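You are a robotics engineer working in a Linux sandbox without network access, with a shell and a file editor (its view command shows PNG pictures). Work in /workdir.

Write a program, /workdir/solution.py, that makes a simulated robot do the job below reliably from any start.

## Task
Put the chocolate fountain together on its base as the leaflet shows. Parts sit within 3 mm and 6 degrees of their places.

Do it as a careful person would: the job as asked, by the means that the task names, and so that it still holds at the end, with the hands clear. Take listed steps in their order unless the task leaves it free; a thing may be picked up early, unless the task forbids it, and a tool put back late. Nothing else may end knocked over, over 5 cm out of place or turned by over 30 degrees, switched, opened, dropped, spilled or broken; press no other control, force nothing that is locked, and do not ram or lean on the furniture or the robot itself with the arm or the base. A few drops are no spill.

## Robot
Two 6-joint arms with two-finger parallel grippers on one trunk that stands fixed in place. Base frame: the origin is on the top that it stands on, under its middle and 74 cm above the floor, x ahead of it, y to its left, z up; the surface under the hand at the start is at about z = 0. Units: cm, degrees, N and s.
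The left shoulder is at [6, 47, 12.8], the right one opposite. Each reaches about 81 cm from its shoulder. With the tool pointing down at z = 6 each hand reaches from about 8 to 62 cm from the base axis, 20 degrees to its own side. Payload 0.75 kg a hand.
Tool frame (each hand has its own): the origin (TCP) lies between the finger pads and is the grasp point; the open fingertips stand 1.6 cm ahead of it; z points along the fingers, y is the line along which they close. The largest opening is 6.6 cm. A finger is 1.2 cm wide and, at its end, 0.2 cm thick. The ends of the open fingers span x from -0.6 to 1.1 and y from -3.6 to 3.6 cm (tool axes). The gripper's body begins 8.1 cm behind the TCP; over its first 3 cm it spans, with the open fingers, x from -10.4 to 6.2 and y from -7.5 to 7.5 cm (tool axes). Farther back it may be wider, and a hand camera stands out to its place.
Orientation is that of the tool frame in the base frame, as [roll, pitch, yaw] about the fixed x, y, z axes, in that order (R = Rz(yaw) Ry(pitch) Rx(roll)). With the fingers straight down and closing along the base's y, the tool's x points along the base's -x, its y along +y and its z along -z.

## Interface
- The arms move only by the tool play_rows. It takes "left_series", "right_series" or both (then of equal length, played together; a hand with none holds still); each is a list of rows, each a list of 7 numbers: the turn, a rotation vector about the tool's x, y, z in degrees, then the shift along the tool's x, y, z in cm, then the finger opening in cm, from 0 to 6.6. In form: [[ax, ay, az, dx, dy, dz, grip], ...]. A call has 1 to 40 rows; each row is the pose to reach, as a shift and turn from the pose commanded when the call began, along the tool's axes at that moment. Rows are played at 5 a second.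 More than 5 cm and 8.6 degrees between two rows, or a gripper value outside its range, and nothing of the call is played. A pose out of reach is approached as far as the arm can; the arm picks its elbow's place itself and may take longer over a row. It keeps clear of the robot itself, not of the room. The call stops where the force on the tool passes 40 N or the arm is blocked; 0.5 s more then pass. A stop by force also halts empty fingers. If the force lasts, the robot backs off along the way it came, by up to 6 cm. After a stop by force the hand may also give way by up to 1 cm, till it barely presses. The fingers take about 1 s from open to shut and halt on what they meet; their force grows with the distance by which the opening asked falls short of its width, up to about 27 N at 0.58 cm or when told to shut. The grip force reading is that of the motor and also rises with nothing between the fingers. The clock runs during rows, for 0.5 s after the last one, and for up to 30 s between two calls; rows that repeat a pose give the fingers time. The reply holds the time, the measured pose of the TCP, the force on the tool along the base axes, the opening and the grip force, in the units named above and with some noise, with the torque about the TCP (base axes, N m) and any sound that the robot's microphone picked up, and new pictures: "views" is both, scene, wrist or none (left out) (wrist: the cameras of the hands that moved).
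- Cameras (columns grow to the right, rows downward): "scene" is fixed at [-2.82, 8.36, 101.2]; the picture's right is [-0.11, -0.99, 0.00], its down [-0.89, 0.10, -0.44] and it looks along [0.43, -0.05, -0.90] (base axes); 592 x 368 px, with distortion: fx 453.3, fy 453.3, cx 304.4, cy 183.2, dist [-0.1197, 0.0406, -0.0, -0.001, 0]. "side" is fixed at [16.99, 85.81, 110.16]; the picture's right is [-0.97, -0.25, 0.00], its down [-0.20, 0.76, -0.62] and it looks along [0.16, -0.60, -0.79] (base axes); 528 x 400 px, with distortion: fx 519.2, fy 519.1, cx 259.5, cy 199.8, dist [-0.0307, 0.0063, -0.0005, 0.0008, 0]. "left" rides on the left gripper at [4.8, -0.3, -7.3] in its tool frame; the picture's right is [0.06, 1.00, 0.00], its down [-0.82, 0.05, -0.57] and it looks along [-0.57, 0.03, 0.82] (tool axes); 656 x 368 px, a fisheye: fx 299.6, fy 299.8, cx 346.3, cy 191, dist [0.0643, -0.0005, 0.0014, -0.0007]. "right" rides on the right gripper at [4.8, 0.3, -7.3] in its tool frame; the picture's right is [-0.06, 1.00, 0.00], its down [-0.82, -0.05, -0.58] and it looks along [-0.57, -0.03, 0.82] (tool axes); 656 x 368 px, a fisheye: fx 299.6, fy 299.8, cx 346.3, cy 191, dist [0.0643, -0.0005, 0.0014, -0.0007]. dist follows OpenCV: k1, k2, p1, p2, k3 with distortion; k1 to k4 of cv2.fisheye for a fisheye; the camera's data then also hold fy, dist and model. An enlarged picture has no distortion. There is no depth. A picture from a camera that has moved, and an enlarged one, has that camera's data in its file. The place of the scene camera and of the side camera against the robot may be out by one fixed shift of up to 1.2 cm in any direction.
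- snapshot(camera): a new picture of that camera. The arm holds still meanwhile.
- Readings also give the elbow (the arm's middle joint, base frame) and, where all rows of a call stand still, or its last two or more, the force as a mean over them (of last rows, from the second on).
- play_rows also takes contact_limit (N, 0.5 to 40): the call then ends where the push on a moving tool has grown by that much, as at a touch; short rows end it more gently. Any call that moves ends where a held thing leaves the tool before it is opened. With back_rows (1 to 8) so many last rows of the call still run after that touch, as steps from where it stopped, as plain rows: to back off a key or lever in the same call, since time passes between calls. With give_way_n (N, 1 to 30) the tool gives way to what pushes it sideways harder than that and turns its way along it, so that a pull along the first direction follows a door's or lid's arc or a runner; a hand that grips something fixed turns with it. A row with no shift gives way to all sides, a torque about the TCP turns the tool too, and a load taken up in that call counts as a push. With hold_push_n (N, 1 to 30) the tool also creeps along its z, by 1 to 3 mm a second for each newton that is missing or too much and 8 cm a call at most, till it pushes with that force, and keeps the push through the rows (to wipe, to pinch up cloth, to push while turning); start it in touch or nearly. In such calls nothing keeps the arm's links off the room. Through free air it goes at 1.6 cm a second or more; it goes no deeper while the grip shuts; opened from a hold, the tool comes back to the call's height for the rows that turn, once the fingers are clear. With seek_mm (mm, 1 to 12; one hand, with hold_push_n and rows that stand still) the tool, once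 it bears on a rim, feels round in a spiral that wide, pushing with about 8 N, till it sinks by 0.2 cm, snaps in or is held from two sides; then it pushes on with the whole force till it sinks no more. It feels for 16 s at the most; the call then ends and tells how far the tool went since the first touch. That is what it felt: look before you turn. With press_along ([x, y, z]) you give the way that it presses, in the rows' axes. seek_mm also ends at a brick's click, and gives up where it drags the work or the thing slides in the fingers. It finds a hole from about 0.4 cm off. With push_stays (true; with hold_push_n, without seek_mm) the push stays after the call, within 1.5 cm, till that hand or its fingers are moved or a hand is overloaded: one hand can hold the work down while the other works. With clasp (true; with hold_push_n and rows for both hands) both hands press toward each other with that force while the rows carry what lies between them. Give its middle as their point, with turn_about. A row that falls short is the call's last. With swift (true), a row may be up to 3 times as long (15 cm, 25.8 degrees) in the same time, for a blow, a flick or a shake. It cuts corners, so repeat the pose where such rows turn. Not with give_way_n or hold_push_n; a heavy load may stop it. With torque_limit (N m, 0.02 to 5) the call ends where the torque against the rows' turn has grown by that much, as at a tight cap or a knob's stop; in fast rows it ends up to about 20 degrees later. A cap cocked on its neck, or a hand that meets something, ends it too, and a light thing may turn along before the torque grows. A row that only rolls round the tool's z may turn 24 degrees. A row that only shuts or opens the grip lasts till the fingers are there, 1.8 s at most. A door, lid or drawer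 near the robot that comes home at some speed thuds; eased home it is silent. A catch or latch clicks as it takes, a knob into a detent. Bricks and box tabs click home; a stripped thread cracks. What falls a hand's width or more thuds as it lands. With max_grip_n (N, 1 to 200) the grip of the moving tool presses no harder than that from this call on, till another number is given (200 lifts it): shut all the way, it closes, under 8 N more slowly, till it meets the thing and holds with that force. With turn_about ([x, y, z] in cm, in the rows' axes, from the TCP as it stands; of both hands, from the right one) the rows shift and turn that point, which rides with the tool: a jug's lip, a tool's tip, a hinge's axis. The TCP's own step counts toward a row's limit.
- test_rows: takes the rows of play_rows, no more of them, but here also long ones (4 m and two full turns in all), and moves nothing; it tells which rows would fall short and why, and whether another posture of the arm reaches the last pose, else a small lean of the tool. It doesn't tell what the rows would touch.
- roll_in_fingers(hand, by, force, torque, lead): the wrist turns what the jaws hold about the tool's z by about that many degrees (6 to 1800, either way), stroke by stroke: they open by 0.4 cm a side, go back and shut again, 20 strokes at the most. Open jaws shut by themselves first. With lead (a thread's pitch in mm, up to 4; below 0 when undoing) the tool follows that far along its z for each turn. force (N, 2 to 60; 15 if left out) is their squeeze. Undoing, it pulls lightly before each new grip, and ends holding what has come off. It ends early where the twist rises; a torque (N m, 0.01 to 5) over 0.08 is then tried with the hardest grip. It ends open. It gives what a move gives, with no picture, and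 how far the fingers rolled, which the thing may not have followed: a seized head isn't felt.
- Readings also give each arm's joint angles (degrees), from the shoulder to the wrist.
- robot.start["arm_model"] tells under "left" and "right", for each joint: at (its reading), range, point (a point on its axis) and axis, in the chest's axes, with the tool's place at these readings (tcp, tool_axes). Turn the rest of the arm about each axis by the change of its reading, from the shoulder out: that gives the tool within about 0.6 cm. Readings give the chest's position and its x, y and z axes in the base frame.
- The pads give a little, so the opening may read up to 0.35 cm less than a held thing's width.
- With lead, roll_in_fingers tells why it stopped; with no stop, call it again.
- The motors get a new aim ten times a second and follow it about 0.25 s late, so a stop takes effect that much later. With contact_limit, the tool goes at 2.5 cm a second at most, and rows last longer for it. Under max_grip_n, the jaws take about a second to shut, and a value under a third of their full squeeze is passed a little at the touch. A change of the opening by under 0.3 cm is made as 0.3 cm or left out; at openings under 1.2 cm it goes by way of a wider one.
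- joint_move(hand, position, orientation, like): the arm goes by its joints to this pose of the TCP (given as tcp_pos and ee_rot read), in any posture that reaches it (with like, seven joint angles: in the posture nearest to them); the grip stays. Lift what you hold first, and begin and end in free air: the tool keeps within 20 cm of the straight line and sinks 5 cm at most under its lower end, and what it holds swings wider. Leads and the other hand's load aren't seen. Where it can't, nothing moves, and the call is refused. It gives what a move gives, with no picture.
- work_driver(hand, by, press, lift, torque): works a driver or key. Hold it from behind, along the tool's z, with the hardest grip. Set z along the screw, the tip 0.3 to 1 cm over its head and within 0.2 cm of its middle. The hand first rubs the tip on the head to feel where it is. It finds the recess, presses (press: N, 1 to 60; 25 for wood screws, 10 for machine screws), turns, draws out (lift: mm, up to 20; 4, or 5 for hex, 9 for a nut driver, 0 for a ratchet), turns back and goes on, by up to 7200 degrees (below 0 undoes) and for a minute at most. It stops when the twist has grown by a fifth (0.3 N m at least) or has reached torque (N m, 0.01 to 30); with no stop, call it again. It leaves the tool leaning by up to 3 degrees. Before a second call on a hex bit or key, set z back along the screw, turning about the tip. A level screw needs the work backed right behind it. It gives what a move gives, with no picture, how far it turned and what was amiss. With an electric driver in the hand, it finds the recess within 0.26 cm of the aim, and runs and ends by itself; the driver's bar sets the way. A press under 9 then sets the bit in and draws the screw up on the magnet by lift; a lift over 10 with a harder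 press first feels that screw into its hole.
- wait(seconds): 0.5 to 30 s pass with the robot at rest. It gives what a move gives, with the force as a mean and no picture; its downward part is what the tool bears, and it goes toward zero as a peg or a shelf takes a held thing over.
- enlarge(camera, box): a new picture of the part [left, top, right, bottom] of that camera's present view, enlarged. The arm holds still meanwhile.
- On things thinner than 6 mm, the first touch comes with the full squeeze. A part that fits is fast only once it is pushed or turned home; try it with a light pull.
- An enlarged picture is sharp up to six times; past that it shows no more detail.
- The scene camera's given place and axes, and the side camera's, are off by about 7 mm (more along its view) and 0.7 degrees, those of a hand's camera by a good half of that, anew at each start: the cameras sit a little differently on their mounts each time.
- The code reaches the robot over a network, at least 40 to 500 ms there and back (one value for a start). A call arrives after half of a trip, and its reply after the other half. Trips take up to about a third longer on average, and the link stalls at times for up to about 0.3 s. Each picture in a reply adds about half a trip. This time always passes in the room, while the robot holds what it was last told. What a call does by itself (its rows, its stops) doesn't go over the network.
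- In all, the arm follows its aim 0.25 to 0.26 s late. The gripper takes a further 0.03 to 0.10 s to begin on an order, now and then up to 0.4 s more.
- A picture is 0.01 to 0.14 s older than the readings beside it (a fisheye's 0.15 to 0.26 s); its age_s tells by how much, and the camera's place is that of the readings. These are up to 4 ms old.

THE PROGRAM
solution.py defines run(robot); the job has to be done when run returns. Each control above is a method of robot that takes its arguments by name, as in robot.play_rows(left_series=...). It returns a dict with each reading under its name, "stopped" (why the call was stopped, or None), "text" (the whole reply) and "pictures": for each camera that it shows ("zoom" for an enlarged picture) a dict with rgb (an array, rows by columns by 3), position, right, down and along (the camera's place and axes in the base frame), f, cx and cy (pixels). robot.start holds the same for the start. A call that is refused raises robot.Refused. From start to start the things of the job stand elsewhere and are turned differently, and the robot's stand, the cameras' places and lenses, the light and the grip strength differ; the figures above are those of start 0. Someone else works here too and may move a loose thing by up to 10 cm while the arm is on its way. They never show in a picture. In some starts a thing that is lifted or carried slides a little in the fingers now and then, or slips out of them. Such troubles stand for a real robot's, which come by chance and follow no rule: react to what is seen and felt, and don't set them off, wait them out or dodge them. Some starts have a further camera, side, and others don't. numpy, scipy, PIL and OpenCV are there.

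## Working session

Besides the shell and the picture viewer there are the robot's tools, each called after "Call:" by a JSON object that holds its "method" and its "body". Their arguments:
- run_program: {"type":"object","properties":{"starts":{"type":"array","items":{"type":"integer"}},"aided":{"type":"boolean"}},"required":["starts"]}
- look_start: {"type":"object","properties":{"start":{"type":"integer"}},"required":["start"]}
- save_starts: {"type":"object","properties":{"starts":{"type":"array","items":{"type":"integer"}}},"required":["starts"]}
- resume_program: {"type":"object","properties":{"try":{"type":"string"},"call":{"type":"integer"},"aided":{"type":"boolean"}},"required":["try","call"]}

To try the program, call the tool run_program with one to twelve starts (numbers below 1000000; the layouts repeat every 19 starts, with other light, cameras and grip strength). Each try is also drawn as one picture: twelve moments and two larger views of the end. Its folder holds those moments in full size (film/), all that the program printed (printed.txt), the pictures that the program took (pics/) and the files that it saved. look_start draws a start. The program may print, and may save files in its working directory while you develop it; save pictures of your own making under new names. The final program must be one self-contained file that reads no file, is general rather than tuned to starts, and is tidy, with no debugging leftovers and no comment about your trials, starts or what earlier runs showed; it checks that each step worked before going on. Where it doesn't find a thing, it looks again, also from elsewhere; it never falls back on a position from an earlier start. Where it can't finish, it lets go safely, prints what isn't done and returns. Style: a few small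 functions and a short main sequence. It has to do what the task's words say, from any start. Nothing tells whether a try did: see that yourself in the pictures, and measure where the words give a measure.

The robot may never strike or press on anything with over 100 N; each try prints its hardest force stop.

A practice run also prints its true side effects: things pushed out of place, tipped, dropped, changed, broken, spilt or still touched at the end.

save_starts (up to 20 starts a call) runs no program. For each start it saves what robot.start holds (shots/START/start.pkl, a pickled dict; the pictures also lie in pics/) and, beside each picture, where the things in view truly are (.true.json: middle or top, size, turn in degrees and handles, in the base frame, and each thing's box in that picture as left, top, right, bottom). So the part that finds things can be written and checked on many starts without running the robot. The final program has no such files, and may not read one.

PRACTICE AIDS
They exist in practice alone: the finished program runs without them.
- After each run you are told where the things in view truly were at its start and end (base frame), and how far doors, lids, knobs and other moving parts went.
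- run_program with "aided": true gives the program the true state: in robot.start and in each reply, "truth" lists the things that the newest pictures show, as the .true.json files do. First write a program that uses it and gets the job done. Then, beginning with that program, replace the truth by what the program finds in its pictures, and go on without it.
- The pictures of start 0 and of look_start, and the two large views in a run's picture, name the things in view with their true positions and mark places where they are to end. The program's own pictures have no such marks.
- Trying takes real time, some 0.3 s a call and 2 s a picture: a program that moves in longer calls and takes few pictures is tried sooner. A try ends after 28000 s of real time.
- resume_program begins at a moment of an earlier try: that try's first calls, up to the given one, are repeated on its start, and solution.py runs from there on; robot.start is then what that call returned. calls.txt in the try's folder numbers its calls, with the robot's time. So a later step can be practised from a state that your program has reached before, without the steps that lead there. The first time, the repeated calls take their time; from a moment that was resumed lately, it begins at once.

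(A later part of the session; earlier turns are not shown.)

Call:
{"method": "run_program", "body": {"starts": [19,41,42,43,44,45], "aided": true}}

```text
start 19: the program ran to its end; ended at 1005 s after 585 calls; force stops 0; side effects: none; picture: runs/020_start19/film.png
truly, at the start (base frame, cm): chocolate fountain base middle [37.3, 8.8, 4.9], turned -88.0 degrees; fountain auger middle [41.7, 24.0, 8.9], turned -88.0 degrees; fountain tube middle [50.8, -4.0, 8.5], turned 89.0 degrees; large fountain tier middle [24.7, 28.8, 2.6], turned 11.0 degrees; medium fountain tier middle [30.6, -25.4, 2.6], turned -175.0 degrees; small fountain tier middle [49.5, -24.7, 2.6], turned 162.0 degrees; auger guide middle [46.7, 29.8, 1.9], turned -135.0 degrees; fountain crown middle [22.2, -3.2, 2.3], turned 143.0 degrees; blue parts board middle [36.4, 8.8, 1.2], turned -88.0 degrees; fountain leaflet middle [67.4, 20.9, 28.6], turned -97.0 degrees; waffle iron lid middle [72.0, -9.8, 24.2], turned to -0.0 degrees (shut 0.0, open 100.0); waffle iron middle [72.0, -11.5, 18.9], turned 180.0 degrees; waffle iron cord middle [68.0, -27.0, 16.9]; waffle iron plug middle [69.0, -32.3, 24.3], turned 180.0 degrees; waffle iron dial middle [77.8, -1.3, 18.9], turned to 0.0 degrees (shut 0.0, open 90.0)
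truly, at the end (base frame, cm): chocolate fountain base middle [37.4, 8.8, 4.9], turned -88.0 degrees; fountain auger middle [37.3, 8.8, 13.9], turned -178.0 degrees; fountain tube middle [37.4, 8.8, 13.5], turned 119.0 degrees; large fountain tier middle [37.4, 8.8, 11.7], turned 10.0 degrees; medium fountain tier middle [37.4, 8.7, 14.9], turned 173.0 degrees; small fountain tier middle [37.4, 8.7, 18.1], turned -124.0 degrees; auger guide middle [37.4, 8.8, 21.3], turned -166.0 degrees; fountain crown middle [37.4, 8.8, 21.4], turned -156.0 degrees
truly, parts that move: waffle iron lid turns from 0 (shut) to 100 (open) degrees: -0 at the start, -0 to -0 on the way, -0 at the end; waffle iron dial turns from 0 (shut) to 90 (open) degrees: 0 at the start, 0 to 0 on the way, 0 at the end; top baking drawer slides from 0 (shut) to 392 (open) mm: 0 at the start, 0 to 0 on the way, 0 at the end
321 Trouble with the medium: it slipped out of the fingers.
585 The fountain is assembled.
585 calls 585 pics 262 cpu 150 clock 1005.2

start 41: the program ran to its end; ended at 762 s after 509 calls; force stops 0; side effects: none; picture: runs/020_start41/film.png
truly, at the start (base frame, cm): chocolate fountain base middle [37.4, 6.4, 4.9], turned -91.0 degrees; fountain auger middle [42.5, 21.4, 8.9], turned -91.0 degrees; fountain tube middle [50.6, 21.5, 8.4], turned 172.0 degrees; large fountain tier middle [30.0, 43.1, 2.6], turned -110.0 degrees; medium fountain tier middle [29.5, -30.0, 2.6], turned 65.0 degrees; small fountain tier middle [43.1, -31.2, 2.6], turned 69.0 degrees; auger guide middle [32.4, 23.9, 1.9], turned -177.0 degrees; fountain crown middle [30.7, -8.5, 2.8], turned -91.0 degrees; blue parts board middle [36.4, 6.4, 1.2], turned -91.0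 degrees; fountain leaflet middle [65.8, 22.3, 28.6], turned -83.0 degrees; waffle iron lid middle [72.0, -9.9, 24.2], turned to -0.0 degrees (shut 0.0, open 100.0); waffle iron middle [72.0, -11.6, 18.9], turned 180.0 degrees; waffle iron cord middle [68.0, -27.0, 16.9]; waffle iron plug middle [69.0, -32.3, 24.3], turned 180.0 degrees
truly, at the end (base frame, cm): chocolate fountain base middle [37.4, 6.4, 4.9], turned -91.0 degrees; fountain auger middle [37.4, 6.4, 13.9], turned -91.0 degrees; fountain tube middle [37.4, 6.4, 13.5], turned 155.0 degrees; large fountain tier middle [37.4, 6.3, 11.7], turned -130.0 degrees; medium fountain tier middle [37.4, 6.4, 14.9], turned 123.0 degrees; small fountain tier middle [37.4, 6.4, 18.1], turned 141.0 degrees; auger guide middle [37.4, 6.4, 21.3], turned -149.0 degrees; fountain crown middle [37.5, 6.4, 21.4], turned -94.0 degrees
truly, parts that move: waffle iron lid turns from 0 (shut) to 100 (open) degrees: -0 at the start, -0 to -0 on the way, -0 at the end; top baking drawer slides from 0 (shut) to 392 (open) mm: 0 at the start, 0 to 0 on the way, 0 at the end; second baking drawer slides from 0 (shut) to 392 (open) mm: 0 at the start, 0 to 0 on the way, 0 at the end; waffle iron dial turns from 0 (shut) to 90 (open) degrees: 0 at the start, 0 to 0 on the way, 0 at the end
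509 The fountain is assembled.
509 calls 509 pics 226 cpu 154 clock 761.8

start 42: the program ran to its end; ended at 729 s after 518 calls; force stops 0; side effects: none; picture: runs/020_start42/film.png
truly, at the start (base frame, cm): chocolate fountain base middle [36.6, 4.5, 4.9], turned -93.0 degrees; fountain auger middle [42.4, 19.2, 8.9], turned -93.0 degrees; fountain tube middle [41.6, -16.1, 8.5], turned 156.0 degrees; large fountain tier middle [22.5, 25.6, 2.4], turned -16.0 degrees; medium fountain tier middle [28.7, -23.1, 2.6], turned -93.0 degrees; small fountain tier middle [41.4, -28.9, 2.6], turned 143.0 degrees; auger guide middle [36.5, 22.3, 1.9], turned -177.0 degrees; fountain crown middle [26.0, -10.5, 2.8], turned 108.0 degrees; blue parts board middle [35.6, 4.6, 1.2], turned -93.0 degrees; fountain leaflet middle [66.8, 16.4, 28.6], turned -98.0 degrees; waffle iron lid middle [72.0, -14.9, 24.2], turned to -0.0 degrees (shut 0.0, open 100.0); waffle iron middle [72.0, -16.6, 18.9], turned 180.0 degrees; waffle iron cord middle [68.0, -32.0, 16.9]; waffle iron plug middle [69.0, -37.3, 24.3], turned 180.0 degrees
truly, at the end (base frame, cm): chocolate fountain base middle [36.6, 4.5, 4.9], turned -93.0 degrees; fountain auger middle [36.7, 4.5, 13.9], turned -94.0 degrees; fountain tube middle [36.7, 4.5, 13.5], turned 170.0 degrees; large fountain tier middle [36.7, 4.5, 11.7], turned 13.0 degrees; medium fountain tier middle [36.7, 4.5, 14.9], turned -46.0 degrees; small fountain tier middle [36.7, 4.5, 18.1], turned -141.0 degrees; auger guide middle [36.7, 4.5, 21.3], turned -161.0 degrees; fountain crown middle [36.7, 4.5, 21.4], turned 108.0 degrees
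truly, parts that move: waffle iron lid turns from 0 (shut) to 100 (open) degrees: -0 at the start, -0 to -0 on the way, -0 at the end; waffle iron dial turns from 0 (shut) to 90 (open) degrees: 0 at the start, 0 to 0 on the way, 0 at the end; top baking drawer slides from 0 (shut) to 392 (open) mm: 0 at the start, 0 to 0 on the way, 0 at the end
518 The fountain is assembled.
518 calls 518 pics 227 cpu 150 clock 729.0

start 43: the program ran to its end; ended at 896 s after 582 calls; force stops 0; side effects: none; picture: runs/020_start43/film.png
truly, at the start (base frame, cm): chocolate fountain base middle [37.5, 9.0, 4.9], turned -90.0 degrees; fountain auger middle [42.5, 24.0, 8.9], turned -90.0 degrees; fountain tube middle [41.3, -9.3, 8.5], turned 39.0 degrees; large fountain tier middle [23.2, 27.2, 2.5], turned 97.0 degrees; medium fountain tier middle [29.5, -21.5, 2.6], turned -47.0 degrees; small fountain tier middle [47.2, -20.6, 2.6], turned 97.0 degrees; auger guide middle [51.0, 26.1, 1.1], turned -66.0 degrees; fountain crown middle [29.1, -9.7, 2.8], turned -175.0 degrees; blue parts board middle [36.5, 9.0, 1.2], turned -90.0 degrees; fountain leaflet middle [64.5, 22.0, 28.6], turned -95.0 degrees; waffle iron cord middle [68.0, -27.0, 16.9]; waffle iron lid middle [72.0, -9.9, 24.2], turned to -0.0 degrees (shut 0.0, open 100.0); waffle iron middle [72.0, -11.6, 18.9], turned 180.0 degrees; waffle iron plug middle [69.0, -32.3, 24.3], turned 180.0 degrees
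truly, at the end (base frame, cm): chocolate fountain base middle [37.5, 9.0, 4.9], turned -90.0 degrees; fountain auger middle [37.5, 9.0, 13.9], turned -90.0 degrees; fountain tube middle [37.6, 9.0, 13.5], turned 49.0 degrees; large fountain tier middle [37.6, 8.9, 11.7], turned 97.0 degrees; medium fountain tier middle [37.6, 9.0, 14.9], turned 2.0 degrees; small fountain tier middle [37.6, 9.0, 18.1], turned 161.0 degrees; auger guide middle [37.6, 9.0, 21.3], turned -73.0 degrees; fountain crown middle [37.6, 9.0, 21.4], turned -176.0 degrees
truly, parts that move: waffle iron lid turns from 0 (shut) to 100 (open) degrees: -0 at the start, -0 to -0 on the way, -0 at the end; waffle iron dial turns from 0 (shut) to 90 (open) degrees: 0 at the start, 0 to 0 on the way, 0 at the end; top baking drawer slides from 0 (shut) to 392 (open) mm: 0 at the start, 0 to 0 on the way, 0 at the end; second baking drawer slides from 0 (shut) to 392 (open) mm: 0 at the start, 0 to 0 on the way, 0 at the end
389 Trouble with the small: it slipped out of the fingers.
582 The fountain is assembled.
582 calls 582 pics 256 cpu 144 clock 895.5

start 44: the program ran to its end; ended at 858 s after 519 calls; force stops 0; side effects: none; picture: runs/020_start44/film.png
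truly, at the start (base frame, cm): chocolate fountain base middle [34.6, 6.1, 4.9], turned -17.0 degrees; fountain auger middle [37.5, 24.0, 8.9], turned -90.0 degrees; fountain tube middle [35.5, -10.9, 8.5], turned 69.0 degrees; large fountain tier middle [26.3, 39.8, 2.6], turned -147.0 degrees; medium fountain tier middle [23.6, -17.9, 2.6], turned 17.0 degrees; small fountain tier middle [40.1, -23.5, 2.6], turned 45.0 degrees; auger guide middle [41.9, 29.8, 1.9], turned -143.0 degrees; fountain crown middle [17.1, -1.5, 2.3], turned 144.0 degrees; blue parts board middle [31.5, 9.0, 1.2], turned -90.0 degrees; fountain leaflet middle [61.0, 19.3, 28.6], turned -86.0 degrees; waffle iron lid middle [67.0, -9.9, 24.2], turned to -0.0 degrees (shut 0.0, open 100.0); waffle iron middle [67.0, -11.6, 18.9], turned 180.0 degrees; waffle iron cord middle [63.0, -27.0, 16.9]; waffle iron plug middle [64.0, -32.3, 24.3], turned 180.0 degrees
truly, at the end (base frame, cm): chocolate fountain base middle [34.6, 6.1, 4.9], turned -17.0 degrees; fountain auger middle [34.6, 6.1, 13.9], turned -107.0 degrees; fountain tube middle [34.6, 6.1, 13.5], turned 83.0 degrees; large fountain tier middle [34.7, 6.1, 11.7], turned 168.0 degrees; medium fountain tier middle [34.6, 6.1, 14.9], turned 16.0 degrees; small fountain tier middle [34.6, 6.0, 18.1], turned 104.0 degrees; auger guide middle [34.6, 6.1, 21.3], turned -160.0 degrees; fountain crown middle [34.6, 6.0, 21.4], turned -171.0 degrees
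truly, parts that move: waffle iron lid turns from 0 (shut) to 100 (open) degrees: -0 at the start, -0 to -0 on the way, -0 at the end; top baking drawer slides from 0 (shut) to 392 (open) mm: 0 at the start, 0 to 0 on the way, 0 at the end; waffle iron dial turns from 0 (shut) to 90 (open) degrees: 0 at the start, 0 to 0 on the way, 0 at the end; second baking drawer slides from 0 (shut) to 392 (open) mm: 0 at the start, 0 to 0 on the way, 0 at the end
519 The fountain is assembled.
519 calls 519 pics 229 cpu 137 clock 857.9

start 45: the program ran to its end; ended at 827 s after 517 calls; force stops 0; side effects: none; picture: runs/020_start45/film.png
truly, at the start (base frame, cm): chocolate fountain base middle [35.2, 9.7, 4.9], turned 100.0 degrees; fountain auger middle [43.1, 22.9, 8.9], turned -91.0 degrees; fountain tube middle [50.8, -5.5, 8.4], turned -41.0 degrees; large fountain tier middle [35.9, 38.9, 2.6], turned 6.0 degrees; medium fountain tier middle [28.9, -25.9, 2.6], turned -24.0 degrees; small fountain tier middle [43.8, -27.2, 2.6], turned 28.0 degrees; auger guide middle [49.0, 28.9, 1.9], turned -141.0 degrees; fountain crown middle [26.9, -10.1, 2.8], turned -165.0 degrees; blue parts board middle [36.9, 8.0, 1.2], turned -91.0 degrees; fountain leaflet middle [65.4, 20.8, 28.6], turned -96.0 degrees; waffle iron cord middle [68.0, -27.0, 16.9]; waffle iron lid middle [72.0, -9.9, 24.2], turned to -0.0 degrees (shut 0.0, open 100.0); waffle iron middle [72.0, -11.6, 18.9], turned 180.0 degrees; waffle iron plug middle [69.0, -32.3, 24.3], turned 180.0 degrees
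truly, at the end (base frame, cm): chocolate fountain base middle [35.3, 9.7, 4.9], turned 100.0 degrees; fountain auger middle [35.2, 9.7, 13.9], turned -79.0 degrees; fountain tube middle [35.3, 9.7, 13.5], turned -10.0 degrees; large fountain tier middle [35.3, 9.6, 11.7], turned -10.0 degrees; medium fountain tier middle [35.3, 9.7, 14.9], turned -39.0 degrees; small fountain tier middle [35.4, 9.7, 18.1], turned 103.0 degrees; auger guide middle [35.3, 9.7, 21.3], turned -142.0 degrees; fountain crown middle [35.3, 9.7, 21.4], turned -164.0 degrees
truly, parts that move: waffle iron lid turns from 0 (shut) to 100 (open) degrees: -0 at the start, -0 to -0 on the way, -0 at the end; top baking drawer slides from 0 (shut) to 392 (open) mm: 0 at the start, 0 to 0 on the way, 0 at the end; waffle iron dial turns from 0 (shut) to 90 (open) degrees: 0 at the start, 0 to 0 on the way, 0 at the end; second baking drawer slides from 0 (shut) to 392 (open) mm: 0 at the start, 0 to 0 on the way, 0 at the end
517 The fountain is assembled.
517 calls 517 pics 225 cpu 141 clock 827.3
```

```bash
cd /workdir && cp -r src src_020 && ls && cat build.sh && wc -l src/*.py
```

```text
build.sh
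dev
pics
runs
shots
solution.py
src
src_009
src_011
src_016
src_019
src_020
start0
view
#!/bin/bash
cd /workdir; cat src/s*.py "$@" > solution.py; python3 -c "import ast;ast.parse(open('/workdir/solution.py').read())"; wc -l solution.py
  391 src/s1_geometry.py
  129 src/s2_models.py
  242 src/s3_rig.py
  123 src/s4_paths.py
  124 src/s5_search.py
  483 src/s6_job.py
 1492 total
```

```bash
cd /workdir && cat src/s1_geometry.py src/s2_models.py
```

```text
"""Put the chocolate fountain together on its base: auger, tube, three tiers, guide, crown.

The parts are found by fitting their known outlines to the edges in the pictures. One Kalman filter
holds their places together with the errors of the arms and cameras. One hand carries a part while
the other hand's camera watches it go on. Lengths are in cm, angles in degrees.
"""
from collections import namedtuple
from contextlib import suppress
from itertools import product

import cv2
import numpy as np
from scipy.linalg import block_diag
from scipy.ndimage import gaussian_filter1d
from scipy.spatial import ConvexHull
from scipy.spatial.distance import cdist
from scipy.spatial.transform import Rotation

UP = np.array([0.0, 0.0, 1.0])


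# ---------------------------------------------------------------- geometry

def unit(v):
    return v / (np.linalg.norm(v, axis=-1, keepdims=True) + 1e-12)


def turn(vector):
    """The matrix of a rotation vector."""
    return cv2.Rodrigues(np.radians(np.asarray(vector, float)))[0]


def pose(place, axes=np.eye(3)):
    T = np.eye(4)
    T[:3, :3], T[:3, 3] = axes, place
    return T


def spun(angle):
    return pose(0, turn(UP * angle))


def shifted(T, shift):
    return pose(T[:3, 3] + shift, T[:3, :3])


def nudged(T, step):
    """T shifted by step[:3] and turned about its own origin by step[3:]."""
    return pose(T[:3, 3] + step[:3], turn(step[3:]) @ T[:3, :3])


def offset(T, origin):
    """The step that nudges origin to T."""
    spin = Rotation.from_matrix(T[:3, :3] @ origin[:3, :3].T).as_rotvec(degrees=True)
    return np.r_[T[:3, 3] - origin[:3, 3], spin]


def apply(T, points):
    return np.asarray(points, float) @ T[:3, :3].T + T[:3, 3]


def between(a, b):
    """The angle between two directions."""
    return np.degrees(np.arccos(np.clip(unit(a) @ unit(b), -1, 1)))


def swing(T, origin):
    """The angle between two poses."""
    return np.linalg.norm(offset(T, origin)[3:])


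def heading(way):
    return np.degrees(np.arctan2(way[1], way[0]))


def along(start, goal, count=10):
    """Poses on the straight way to the goal."""
    way = offset(goal, start)
    return [nudged(start, way * u) for u in np.arange(1, count + 1) / count]


def doubt(shift, angle, pivot=np.zeros(3), axes=np.eye(3)):
    """The covariance of a step, from its standard deviations along and about axes through a pivot."""
    carry = np.block([[axes, np.radians(np.cross(pivot, axes.T)).T], [0 * axes, axes]])
    root = carry * np.r_[np.ones(3) * shift, np.ones(3) * angle]
    return root @ root.T


def surprise(T, believed, spread):
    step = offset(T, believed)
    return step @ np.linalg.solve(spread, step)


def project(camera, points):
    ray = np.asarray(points, float) - camera["position"]
    depth = np.maximum(ray @ camera["along"], 1e-3)
    x, y = ray @ camera["right"] / depth, ray @ camera["down"] / depth
    r, k = np.hypot(x, y) + 1e-12, camera.get("dist")
    if camera.get("model") == "fisheye":
        t = np.arctan(r)
        scale = t * np.polyval([*k[::-1], 1], t * t) / r
        x, y = x * scale, y * scale
    elif camera.get("model") == "radial":
        scale = np.polyval([k[4], k[1], k[0], 1], np.minimum(r * r, 1))
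        x, y = (x * scale + 2 * k[2] * x * y + k[3] * (r * r + 2 * x * x),
                y * scale + 2 * k[3] * x * y + k[2] * (r * r + 2 * y * y))
    return np.stack([camera["f"] * x + camera["cx"], camera.get("fy", camera["f"]) * y + camera["cy"]], -1)


# ---------------------------------------------------------------- shapes
# A shape has corners that enclose it, tells which points it contains, and gives the creases and
# silhouettes that face an eye, as rows of a point and a tangent.

def polyline(corners, step):
    corners = np.asarray(corners, float)
    run = np.r_[0, np.cumsum(np.linalg.norm(np.diff(corners, axis=0), axis=1))]
    at = np.arange(step / 2, run[-1], step)
    leg = np.searchsorted(run, at) - 1
    way = unit(corners[leg + 1] - corners[leg])
    return np.c_[corners[leg] + way * (at - run[leg])[:, None], way]


def rings(outline, count=12, start=0.0):
    """Points round the z axis at each (radius, height)."""
    a = start + np.arange(count) * 2 * np.pi / count
    return np.vstack([np.c_[r * np.cos(a), r * np.sin(a), np.full(count, z)] for r, z in outline])


class Lathe:
    """A solid of revolution, from its (radius, height) outline; smooth names the rounded corners."""
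    CELL = 0.02

    def __init__(self, outline, smooth=()):
        self.outline, self.smooth = np.array(outline, float), smooth
        self.corners = rings(self.outline[ConvexHull(self.outline).vertices])
        self.mask = np.zeros((self.outline.max(0)[::-1] / self.CELL).astype(int) + 4, np.uint8)
        cv2.fillPoly(self.mask, [np.round(self.outline / self.CELL).astype(np.int32)], 1)
        self.mask = cv2.erode(self.mask, np.ones((3, 3), np.uint8))
        self.mask[0] = 0

    def contains(self, p):
        row = np.clip(p[..., 2] / self.CELL + 0.5, 0, self.mask.shape[0] - 1)
        column = np.minimum(np.hypot(p[..., 0], p[..., 1]) / self.CELL + 0.5, self.mask.shape[1] - 1)
        return self.mask[row.astype(int), column.astype(int)] > 0

    def edges(self, eye, step):
        ends = np.roll(self.outline, -1, 0)
        normals = unit(ends - self.outline)[:, ::-1] * [1, -1]
        reach, bearing = np.hypot(*eye[:2]), np.arctan2(eye[1], eye[0])
        found = []
        for i, ((r, z), end) in enumerate(zip(self.outline, ends)):
            a = np.arange(0, 2 * np.pi * r, step) / max(r, 1e-6)
            one, two = (nr * (reach * np.cos(a - bearing) - r) + nz * (eye[2] - z) > 0 for nr, nz in normals[[i - 1, i]])
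            a = a[one ^ two if i in self.smooth else one | two]
            found.append(np.c_[r * np.cos(a), r * np.sin(a), z + 0 * a, -np.sin(a), np.cos(a), 0 * a])
            nr, nz = normals[i]
            cosine = (nr * r - nz * (eye[2] - z)) / (nr * reach + 1e-9)
            if nr > 0 and abs(cosine) < 1:
                for b in bearing + np.arccos(cosine) * np.array([-1, 1]):
                    found.append(polyline(rings([(r, z), end], 1, b), step))
        return np.vstack(found)


class Block:
    """A convex solid, from its corners."""

    def __init__(self, corners):
        hull = ConvexHull(corners)
        self.corners, self.planes = hull.points, hull.equations
        self.creases = [(hull.points[np.intersect1d(hull.simplices[i], hull.simplices[j])], [i, j])
                        for i, row in enumerate(hull.neighbors) for j in row
                        if i < j and self.planes[i, :3] @ self.planes[j, :3] < 0.97]

    def contains(self, p):
        return (p @ self.planes[:, :3].T + self.planes[:, 3] < -0.02).all(-1)

    def edges(self, eye, step):
        facing = self.planes @ np.r_[eye, 1] > 0
        return np.vstack([np.zeros((0, 6))] + [polyline(e, step) for e, sides in self.creases if facing[sides].any()])


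class Flight:
    """The right-handed blade of a screw, whose underside starts on the x axis at the height low."""

    def __init__(self, radius, root, low, pitch, turns, thickness):
        self.radius, self.low, self.pitch, self.turns, self.thickness = radius, low, pitch, turns, thickness
        a = np.linspace(0, 2 * np.pi * turns, 250)
        r = np.r_[root, np.full(len(a), radius), root]
        a = np.r_[0, a, a[-1]]
        self.rim = np.c_[r * np.cos(a), r * np.sin(a), low + pitch * a / (2 * np.pi)]
        self.corners = rings([(radius, low), (radius, self.rim[-1, 2])])

    def contains(self, p):
        angle = np.arctan2(p[..., 1], p[..., 0]) / (2 * np.pi)
        lap, depth = np.divmod(p[..., 2] - self.low - self.pitch * angle, self.pitch)
        return ((np.hypot(p[..., 0], p[..., 1]) < self.radius - 0.02) & (abs(lap + angle - self.turns / 2) < self.turns / 2)
                & (depth > 0.01) & (depth < self.thickness - 0.01))

    def edges(self, eye, step):
        under = polyline(self.rim, step)
        front = np.sum(under[:, :2] * (eye - under[:, :3])[:, :2], 1) > 0
        top = np.sum(np.cross(under[:, :3] * [1, 1, 0], under[:, 3:]) * (eye - under[:, :3]), 1) > 0
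        return np.vstack([under[front | ~top], under[front | top] + [0, 0, self.thickness, 0, 0, 0]])


class Union:
    def __init__(self, *shapes):
        self.shapes, self.corners = shapes, np.vstack([s.corners for s in shapes])

    def contains(self, p):
        return np.any([s.contains(p) for s in self.shapes], 0)

    def edges(self, eye, step):
        return np.vstack([s.edges(eye, step) for s in self.shapes])


def hidden(points, eye, things):
    """Which points one of the things, each a shape and its pose, hides from the eye."""
    out = np.zeros(len(points), bool)
    for shape, T in things:
        start = apply(np.linalg.inv(T), points)
        way = apply(np.linalg.inv(T), eye) - start
        low, high = ((bound - start) / (way + 1e-12) for bound in (shape.corners.min(0), shape.corners.max(0)))
        length = np.linalg.norm(way, axis=1)
        near = np.maximum(np.minimum(low, high).max(1) * length, 0.07)
        far = np.minimum(np.maximum(low, high).min(1), 1) * length
        rays = np.flatnonzero((far > near) & ~out)
        if len(rays):
            run = near[rays, None] + np.arange(0, (far - near)[rays].max(), 0.07)
            out[rays] = shape.contains(start[rays, None] + run[..., None] * unit(way[rays])[:, None]).any(1)
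    return out


# ---------------------------------------------------------------- edges in pictures

Fit = namedtuple("Fit", "T information score count")


def evidence(found):
    """By how much more of a fit's edges are there than chance would give."""
    return (found.score - 0.28) * np.sqrt(found.count)


def gradients(picture):
    """The picture's colour gradients along columns and rows, in units of its noise."""
    if "gradients" not in picture:
        image = cv2.GaussianBlur(np.sqrt(picture["rgb"].astype(np.float32) + 12), (0, 0), 0.9)
        gx, gy = cv2.Sobel(image, -1, 1, 0), cv2.Sobel(image, -1, 0, 1)
        noise = max(np.percentile(np.sqrt((gx * gx + gy * gy).sum(2)), 35), 0.15)
        picture["gradients"] = gx / noise, gy / noise
    return picture["gradients"]


def strength(gx, gy, nx, ny):
    """How clearly an edge runs across the direction (nx, ny)."""
    across = np.linalg.norm(gx * nx + gy * ny, axis=-1)
    return np.maximum(across - np.linalg.norm(gx * ny - gy * nx, axis=-1), 0)


def visible_edges(picture, shape, T, others=(), spacing=7, margin=3):
    """The shape's edges in view: pixel, normal, and how these follow a shift and a step of the pose."""
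    eye = picture["position"]
    step = spacing * np.linalg.norm(apply(T, shape.corners.mean(0)) - eye) / picture["f"]
    edges = shape.edges(apply(np.linalg.inv(T), eye), step)
    points = apply(T, edges[:, :3])
    pixels = project(picture, points)
    keep = np.flatnonzero(((pixels > margin) & (pixels < np.array(picture["rgb"].shape[1::-1]) - margin)).all(1))
    keep = keep[~hidden(points[keep], eye, [(shape, T), *others])]
    points, pixels = points[keep], pixels[keep]
    flow = np.stack([project(picture, points + 0.01 * e) - pixels for e in np.eye(3)], -1) / 0.01
    normals = unit(np.einsum("nij,nj->ni", flow, edges[keep, 3:] @ T[:3, :3].T))[:, ::-1] * [1, -1]
    shift = np.einsum("ni,nij->nj", normals, flow)
    return pixels, normals, flow, np.c_[shift, np.radians(np.cross(points - T[:3, 3], shift))]


def crossings(picture, pixels, normals, reach):
    """The edges met along each normal, per pixel of the way: how sure, and just where."""
    way = np.arange(-reach, reach + 1)
    line = pixels[:, None] + way[:, None] * normals[:, None]
    side = (normals[:, ::-1] * [1, -1])[:, None]
    maps = [(line + k * side).astype(np.float32) for k in (-2, 0, 2)]
    gx, gy = (sum(cv2.remap(g, m, None, cv2.INTER_LINEAR) for m in maps) / 3 for g in gradients(picture))
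    g = strength(gx, gy, normals[:, None, :1], normals[:, None, 1:])
    before, after = np.roll(g, 1, 1), np.roll(g, -1, 1)
    sure = np.where((g > before) & (g >= after), g * g / (g * g + 9), 0)
    sure[:, [0, -1]] = 0
    return sure, way + np.clip(0.5 * (after - before) / (2 * g - before - after + 1e-9), -0.5, 0.5)


def align(sure, where, jacobian, prior, centre, steps, blurs):
    """Pull some trial steps of the pose onto the edges; gives the best, its information and its hits."""
    rows, reach = np.arange(len(sure)), sure.shape[1] // 2
    products = (jacobian[:, :, None] * jacobian[:, None]).reshape(len(sure), -1)
    for blur in blurs:
        mass, moment = (gaussian_filter1d(a, blur, axis=1, mode="constant") * 2.5 * blur for a in (sure, sure * where))
        aim, weight = moment / (mass + 1e-9), mass / (mass + 0.3) / (blur * blur * 4)
        for _ in range(5):
            at = np.clip(np.rint(steps @ jacobian.T), -reach, reach).astype(int) + reach
            w = weight[rows, at]
            information = (w @ products).reshape(-1, 6, 6)
            pull = (w * aim[rows, at]) @ jacobian + prior @ centre
            steps = np.linalg.solve(information + prior, pull[..., None])[..., 0]
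        hits = np.minimum(mass[rows, at], 1)
        scores = hits.sum(1) - 0.5 * np.einsum("ki,ij,kj->k", steps - centre, prior, steps - centre)
        best = np.argsort(-scores)[:max(len(steps) // 2, 1)]
        steps, information, hits = steps[best], information[best], hits[best]
    return steps[0], information[0], hits[0]


def fit(picture, shape, T, believed, spread, others=(), reach=24, tries=120):
    """The pose near T at which the shape's edges lie on the picture's, given a belief and its spread."""
    prior, chance = np.linalg.inv(spread), np.random.default_rng(0)
    for blurs in ((reach / 6, max(reach / 12, 1.2), 1.2), (2, 1.2), (1, 0.8)):
        pixels, normals, _, jacobian = visible_edges(picture, shape, T, others)
        if len(pixels) < 12:
            return Fit(T, np.zeros((6, 6)), 0.0, 0)
        cloud = np.linalg.inv(prior + jacobian.T @ jacobian / len(pixels) / (0.25 * reach) ** 2)
        trials = np.r_[np.zeros((1, 6)), chance.multivariate_normal(np.zeros(6), cloud, tries, method="eigh")]
        step, information, hits = align(*crossings(picture, pixels, normals, reach), jacobian, prior,
                                        offset(believed, T), trials, blurs)
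        T, reach, tries = nudged(T, step), max(reach // 2, 6), tries // 3
    return Fit(T, information, hits.mean(), len(hits))


def scan(picture, shape, T, shifts, grid, others=()):
    """How well the shape's edges match the picture at each shift of T; grid is the shifts' spacing."""
    size = grid * picture["f"] / np.linalg.norm(T[:3, 3] - picture["position"])
    slack = int(round(size)) // 2 * 2 + 1
    if ("bins", slack) not in picture:
        maps = []
        for a in np.arange(12) * np.pi / 12:
            g = strength(*gradients(picture), np.float32(np.cos(a)), np.float32(np.sin(a)))
            g = cv2.dilate(g * g / (g * g + 9), np.ones((slack, slack), np.uint8))
            maps.append(np.pad(100 * (g - cv2.blur(g, (6 * slack + 9,) * 2)), 1).astype(np.int8))
        picture["bins", slack] = np.array(maps)
        del picture["gradients"]
    maps = picture["bins", slack]
    pixels, normals, flow, _ = visible_edges(picture, shape, T, others, max(1.5 * size, 4), -60)
    if len(pixels) < 10:
        return np.zeros(len(shifts))
    some = slice(None, None, len(pixels) // 200 + 1)
    bins = np.rint(np.arctan2(normals[some, 1], normals[some, 0]) * 12 / np.pi).astype(int) % 12
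    at = np.rint(pixels[some, :, None] + flow[some] @ shifts.T).astype(np.int32) + 1
    rows, columns = np.clip(at[:, 1], 0, maps.shape[1] - 1), np.clip(at[:, 0], 0, maps.shape[2] - 1)
    return maps[bins[:, None], rows, columns].mean(0) / 100


def halved(picture):
    if "half" not in picture:
        half = {k: picture.get(k) for k in ("position", "right", "down", "along", "model", "dist")}
        half.update({k: picture[k] / 2 for k in ("f", "fy", "cx", "cy") if k in picture})
        picture["half"] = dict(half, rgb=cv2.pyrDown(picture["rgb"]))
    return picture["half"]


def reduced(picture, point, density):
    """The picture, halved till it has at most so many pixels a cm at the point."""
    while picture["f"] > density * np.linalg.norm(point - picture["position"]):
        picture = halved(picture)
    return picture


def peaks(picture, shape, poses, plane, slack, grid, others=()):
    """Scores and poses, each shifted in the plane by up to slack, that match the picture best; best first."""
    shifts = np.array(list(product(np.arange(-slack, slack + grid, grid), repeat=2))) @ plane
    found = []
    for T in poses:
        scores = scan(picture, shape, T, shifts, grid, others)
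        for _ in range(3):
            best = np.argmax(scores)
            found.append((scores[best], shifted(T, shifts[best])))
            scores[np.linalg.norm(shifts - shifts[best], axis=1) < 5 * grid] = -1
    return sorted(found, key=lambda f: -f[0])


def locate(picture, shape, T, spread, others=()):
    """Find a shape that is believed to be at T, from coarse to fine, as far off as the spread allows."""
    ray = apply(T, shape.corners.mean(0)) - picture["position"]
    pixel = np.linalg.norm(ray) / picture["f"]
    across = unit(np.cross(ray, picture["down"]))
    plane = np.array([across, np.cross(unit(ray), across)])
    drawn = [nudged(T, s) for s in np.random.default_rng(0).multivariate_normal(np.zeros(6), spread, 24, method="eigh")]
    slack = 3 * np.std([apply(D, shape.corners) @ plane.T for D in drawn], 0).max()
    if slack < 14 * pixel:
        return fit(picture, shape, T, T, spread, others, int(slack / pixel) + 10)
    if np.sort(np.ptp(apply(T, shape.corners) @ plane.T, axis=0)) @ [0.7, 0.3] > 150 * pixel:
        coarse = locate(halved(picture), shape, T, spread, others)
        return fit(picture, shape, coarse.T, T, spread, others, 14)
    poses = [T] + drawn * bool(np.trace(spread[3:, 3:]) > 25)
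    starts = [T] + [S for _, S in peaks(picture, shape, poses, plane, slack, max(slack / 22, 2 * pixel), others)[:4]]
    return max((fit(picture, shape, S, T, spread, others, 16) for S in starts), key=evidence)


# ---------------------------------------------------------------- the fountain and the hands

def tier(rim, outer, inner):
    half = (rim + outer) / 2
    return Lathe([(rim - 0.1, 0), (rim, 0), (rim - 0.3, 0.7), (half + 0.17, 1.45), (outer, 1.9), (outer, 3.1),
                  (inner, 3.1), (inner, 1.7), (outer, 1.7), (half, 1.33), (rim - 0.45, 0.62)], smooth=(2, 3, 9, 10))


SHAPES = {
    "base": Lathe([(0, 0), (6.9, 0), (6.9, 3.5), (6.5, 4.6), (7.65, 5.7), (8.8, 7.7), (8.3, 7.7), (7.2, 5.9), (5.5, 5),
                   (2.67, 5), (2.67, 6.2), (2.485, 6.2), (2.32, 6), (2.32, 5), (0, 5)], smooth=(2, 3, 4, 7, 8)),
    "pin": Block(rings([(0.424, 0), (0.424, 1.24), (0.28, 1.39)], 4, np.pi / 4)),
    "auger": Union(Lathe([(0, 0), (0.9, 0), (0.9, 1.6), (0.5, 1.6), (0.5, 14), (0.3, 14), (0.3, 15.8), (0, 15.8)]),
                   Flight(radius=1.2, root=0.5, low=1.662, pitch=2.0, turns=6, thickness=0.16)),
    "tube": Lathe([(1.47, 0), (2.22, 0), (2.3, 0.1), (2.3, 5.8), (2.05, 5.8), (2.05, 9), (1.815, 9), (1.815, 12.2),
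                   (1.57, 12.2), (1.57, 14.92), (1.49, 15), (1.31, 15), (1.31, 0.15)]),
    "large": tier(6.4, 2.42, 2.13),
    "medium": tier(5.2, 2.19, 1.92),
    "small": tier(4.0, 1.975, 1.705),
    "guide": Lathe([(0.5, 0), (1.1, 0), (1.235, 0.13), (1.235, 0.6), (1.595, 0.6), (1.595, 1.7), (1.51, 1.8),
                    (0.355, 1.8), (0.355, 0.14)]),
    "crown": Lathe([(1.72, 0), (1.97, 0), (1.97, 1.5), (2.9, 2.6), (2.9, 3.5), (2.675, 3.5), (2.675, 2.52),
                    (1.635, 1.41), (1.635, 0.075)]),
}

# In the leaflet's order. Each part goes onto another thing, along whose axis its foot comes down from
# the height over, through the gates (where the way narrows), to its seat, in a hand that leans by at
# least lean. It is put on by its first grip; the others serve to set it down anew. A grip is a height,
# the width there, and the least and the most that the hand can lean from the part's axis.
Part = namedtuple("Part", "onto over gates seat lean grips")
PARTS = {
    "auger": Part("pin", 4.5, (1.4,), 0.0, 20, [(8.5, 2.4, 0, 150), (4, 2.4, 40, 150), (12, 2.4, 0, 150)]),
    "tube": Part("base", 22.3, (18.9, 6.2), 5.0, 40, [(7.6, 4.1, 40, 130), (3, 4.6, 50, 180), (13.4, 3.14, 0, 130)]),
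    "large": Part("tube", 17.6, (13.3, 10.5, 7.3), 4.1, 35, [(2.95, 4.84, 0, 90)]),
    "medium": Part("tube", 17.6, (13.3, 10.5), 7.3, 30, [(2.95, 4.38, 0, 90)]),
    "small": Part("tube", 17.6, (13.3,), 10.5, 25, [(2.95, 3.95, 0, 90)]),
    "guide": Part("tube", 17.6, (15.8, 15.0), 14.4, 25, [(1.7, 3.16, 0, 120), (0.5, 3.16, 130, 180)]),
    "crown": Part("tube", 17.8, (16.1,), 13.6, 25, [(3.1, 5.8, 0, 120), (0.45, 3.94, 130, 180)]),
}

SLAB = Block(list(product((0, 60), (-45, 60), (12, 15.2))))  # the top of the counter behind the table
LEDGE = Block(list(product((0, 0.1), (-25, 25), (12, 15.2))))  # its front
SCREW = np.array([0, 0, 1.0, 0, 0, 180.0])  # the step that takes the auger's blade along itself

HANDS = ("left", "right")
OPEN = 6.6
PAD = np.array([0.45, 0.0, 0.75])  # the middle of the finger pads, in the tool frame
FINGER = np.array([(0, -0.04, 1.42), (1.02, -0.04, 1.42), (0, 0.05, 1.42), (1.02, 0.05, 1.42),
                   (-2.8, 0.68, -7), (2.8, 0.68, -7), (-2.7, 3.7, -7), (2.68, 3.7, -7)])
HAND_BALLS = np.array([(x, side * y, z, radius) for side in (1, -1) for x, y, z, radius in (
    (0.5, 3.5, 0.8, 0.8), (0.3, 4.1, -2, 1.5), (1.4, 4.6, -5.7, 1.6), (-1.4, 4.6, -5.7, 1.6),
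    (0, 6, -9.4, 2.6), (0, 2.3, -9.6, 2.8), (5.1, 0.2, -8, 1.4), (-8, 0.6, -11.6, 3), (0, 0.5, -14, 3.4), (0, 0.5, -19, 3.8))])
WRIST, UPPER_ARM, FOREARM = 20.0, 30.6, 30.0


def recognise(picture, shape, T, spread, others):
    """Locate a shape; auger and tube look much the same when moved along themselves, so that is tried too."""
    picture = reduced(picture, apply(T, shape.corners.mean(0)), 65)
    found, starts = locate(picture, shape, T, spread, others), []
    if shape is SHAPES["auger"]:
        starts = [(found.T @ nudged(np.eye(4), s * SCREW), 10, 9) for s in np.arange(-4, 4.1, 0.2)]
    if shape is SHAPES["tube"]:
        starts = [(T @ pose(UP * s), 24, 40) for s in np.arange(-4.2, 4.3, 0.4)]
    again = [fit(picture, shape, S, T, spread, others, *effort) for S, *effort in starts if surprise(S, T, spread) < 16]
    return max([found, *again], key=evidence)


def fingers(gap):
    return Union(*(Block((FINGER + [0, gap / 2, 0]) * [1, side, 1]) for side in (1, -1)))


def leaning(lean):
    """Tool axes that point down, leaned towards +x, with the hand's camera on the lower side."""
    return turn([0, -lean, 0]) @ np.diag([-1.0, 1.0, -1.0])


class Arm:
    """An arm's geometry, from the robot's own model of it."""

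    def __init__(self, start, hand):
        model, chest = start["arm_model"][hand], pose(start["chest position"], np.transpose(start["chest axes"]))
        self.used = [j for j, axis in enumerate(model["axis"]) if any(axis)]
        self.rest = np.array(model["at"])[self.used]
        self.axes = unit(np.array(model["axis"])[self.used] @ chest[:3, :3].T)
        self.points = apply(chest, model["point"])[self.used]
        self.tool = chest @ pose(model["tcp"], Rotation.from_matrix(np.transpose(model["tool_axes"])).as_matrix())
        self.shoulder = self.points[1]

    def reach(self, joints):
        """The tool's pose at these joint angles, and each joint's axis and point."""
        R, p, lines = np.eye(3), np.zeros(3), []
        for axis, point, angle in zip(self.axes, self.points, joints - self.rest):
            lines.append((R @ axis, R @ point + p))
            R = R @ turn(axis * angle)
            p = lines[-1][1] - R @ point
        return pose(p, R) @ self.tool, np.array(lines)

    def solve(self, goal, joints):
        """The joint angles near these that put the tool at the goal."""
        for _ in range(6):
            T, lines = self.reach(joints)
            J = np.c_[np.radians(np.cross(lines[:, 0], T[:3, 3] - lines[:, 1])), lines[:, 0]].T
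            joints = joints + np.linalg.solve(J.T @ J + 1e-3 * np.eye(6), J.T @ offset(goal, T)).clip(-15, 15)
        return joints

    def posture(self, T):
        """With the tool at T: the way from shoulder to wrist, the elbow's axis and the forearm's direction."""
        way = T[:3, 3] - WRIST * T[:3, 2] - self.shoulder
        length, side = np.linalg.norm(way), unit(np.array([-way[1], way[0], 0]))
        fold = np.arccos(np.clip((length ** 2 + FOREARM ** 2 - UPPER_ARM ** 2) / (2 * length * FOREARM), -1, 1))
        return way, side, turn(side * np.degrees(fold)) @ way / length

    def links(self, T):
        """Balls that fill the forearm and the elbow's half of the upper arm."""
        way, _, forearm = self.posture(T)
        along_forearm = way - np.outer(np.arange(6, 31, 6), forearm)
        return np.c_[self.shoulder + np.r_[along_forearm, np.outer([0.8, 0.6], along_forearm[-1])], np.full(7, 4.0)]

    def strain(self, T):
        """How near the arm is to its limits with the tool at T: 0 at ease, over 1 hardly possible."""
        way, side, forearm = self.posture(T)
        length, hinge = np.linalg.norm(way), np.cross(forearm, T[:3, 2])
        twist, bend, roll = between(hinge, side), between(forearm, T[:3, 2]), between(hinge, T[:3, 1])
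        excess = ((length - 54) / 5, length - 58.5, (20 - length) / 6, (14 - np.hypot(*way[:2])) / 4,
                  (abs(heading(way)) - 95) / 15, (40 - bend) / 25, (bend - 105) / 15, (bend - 118) / 4,
                  (twist - 80) / 60, (twist - 155) / 8, (roll - 90) / 60, (roll - 155) / 8)
        return np.sum(np.maximum(excess, 0) ** 2)
```

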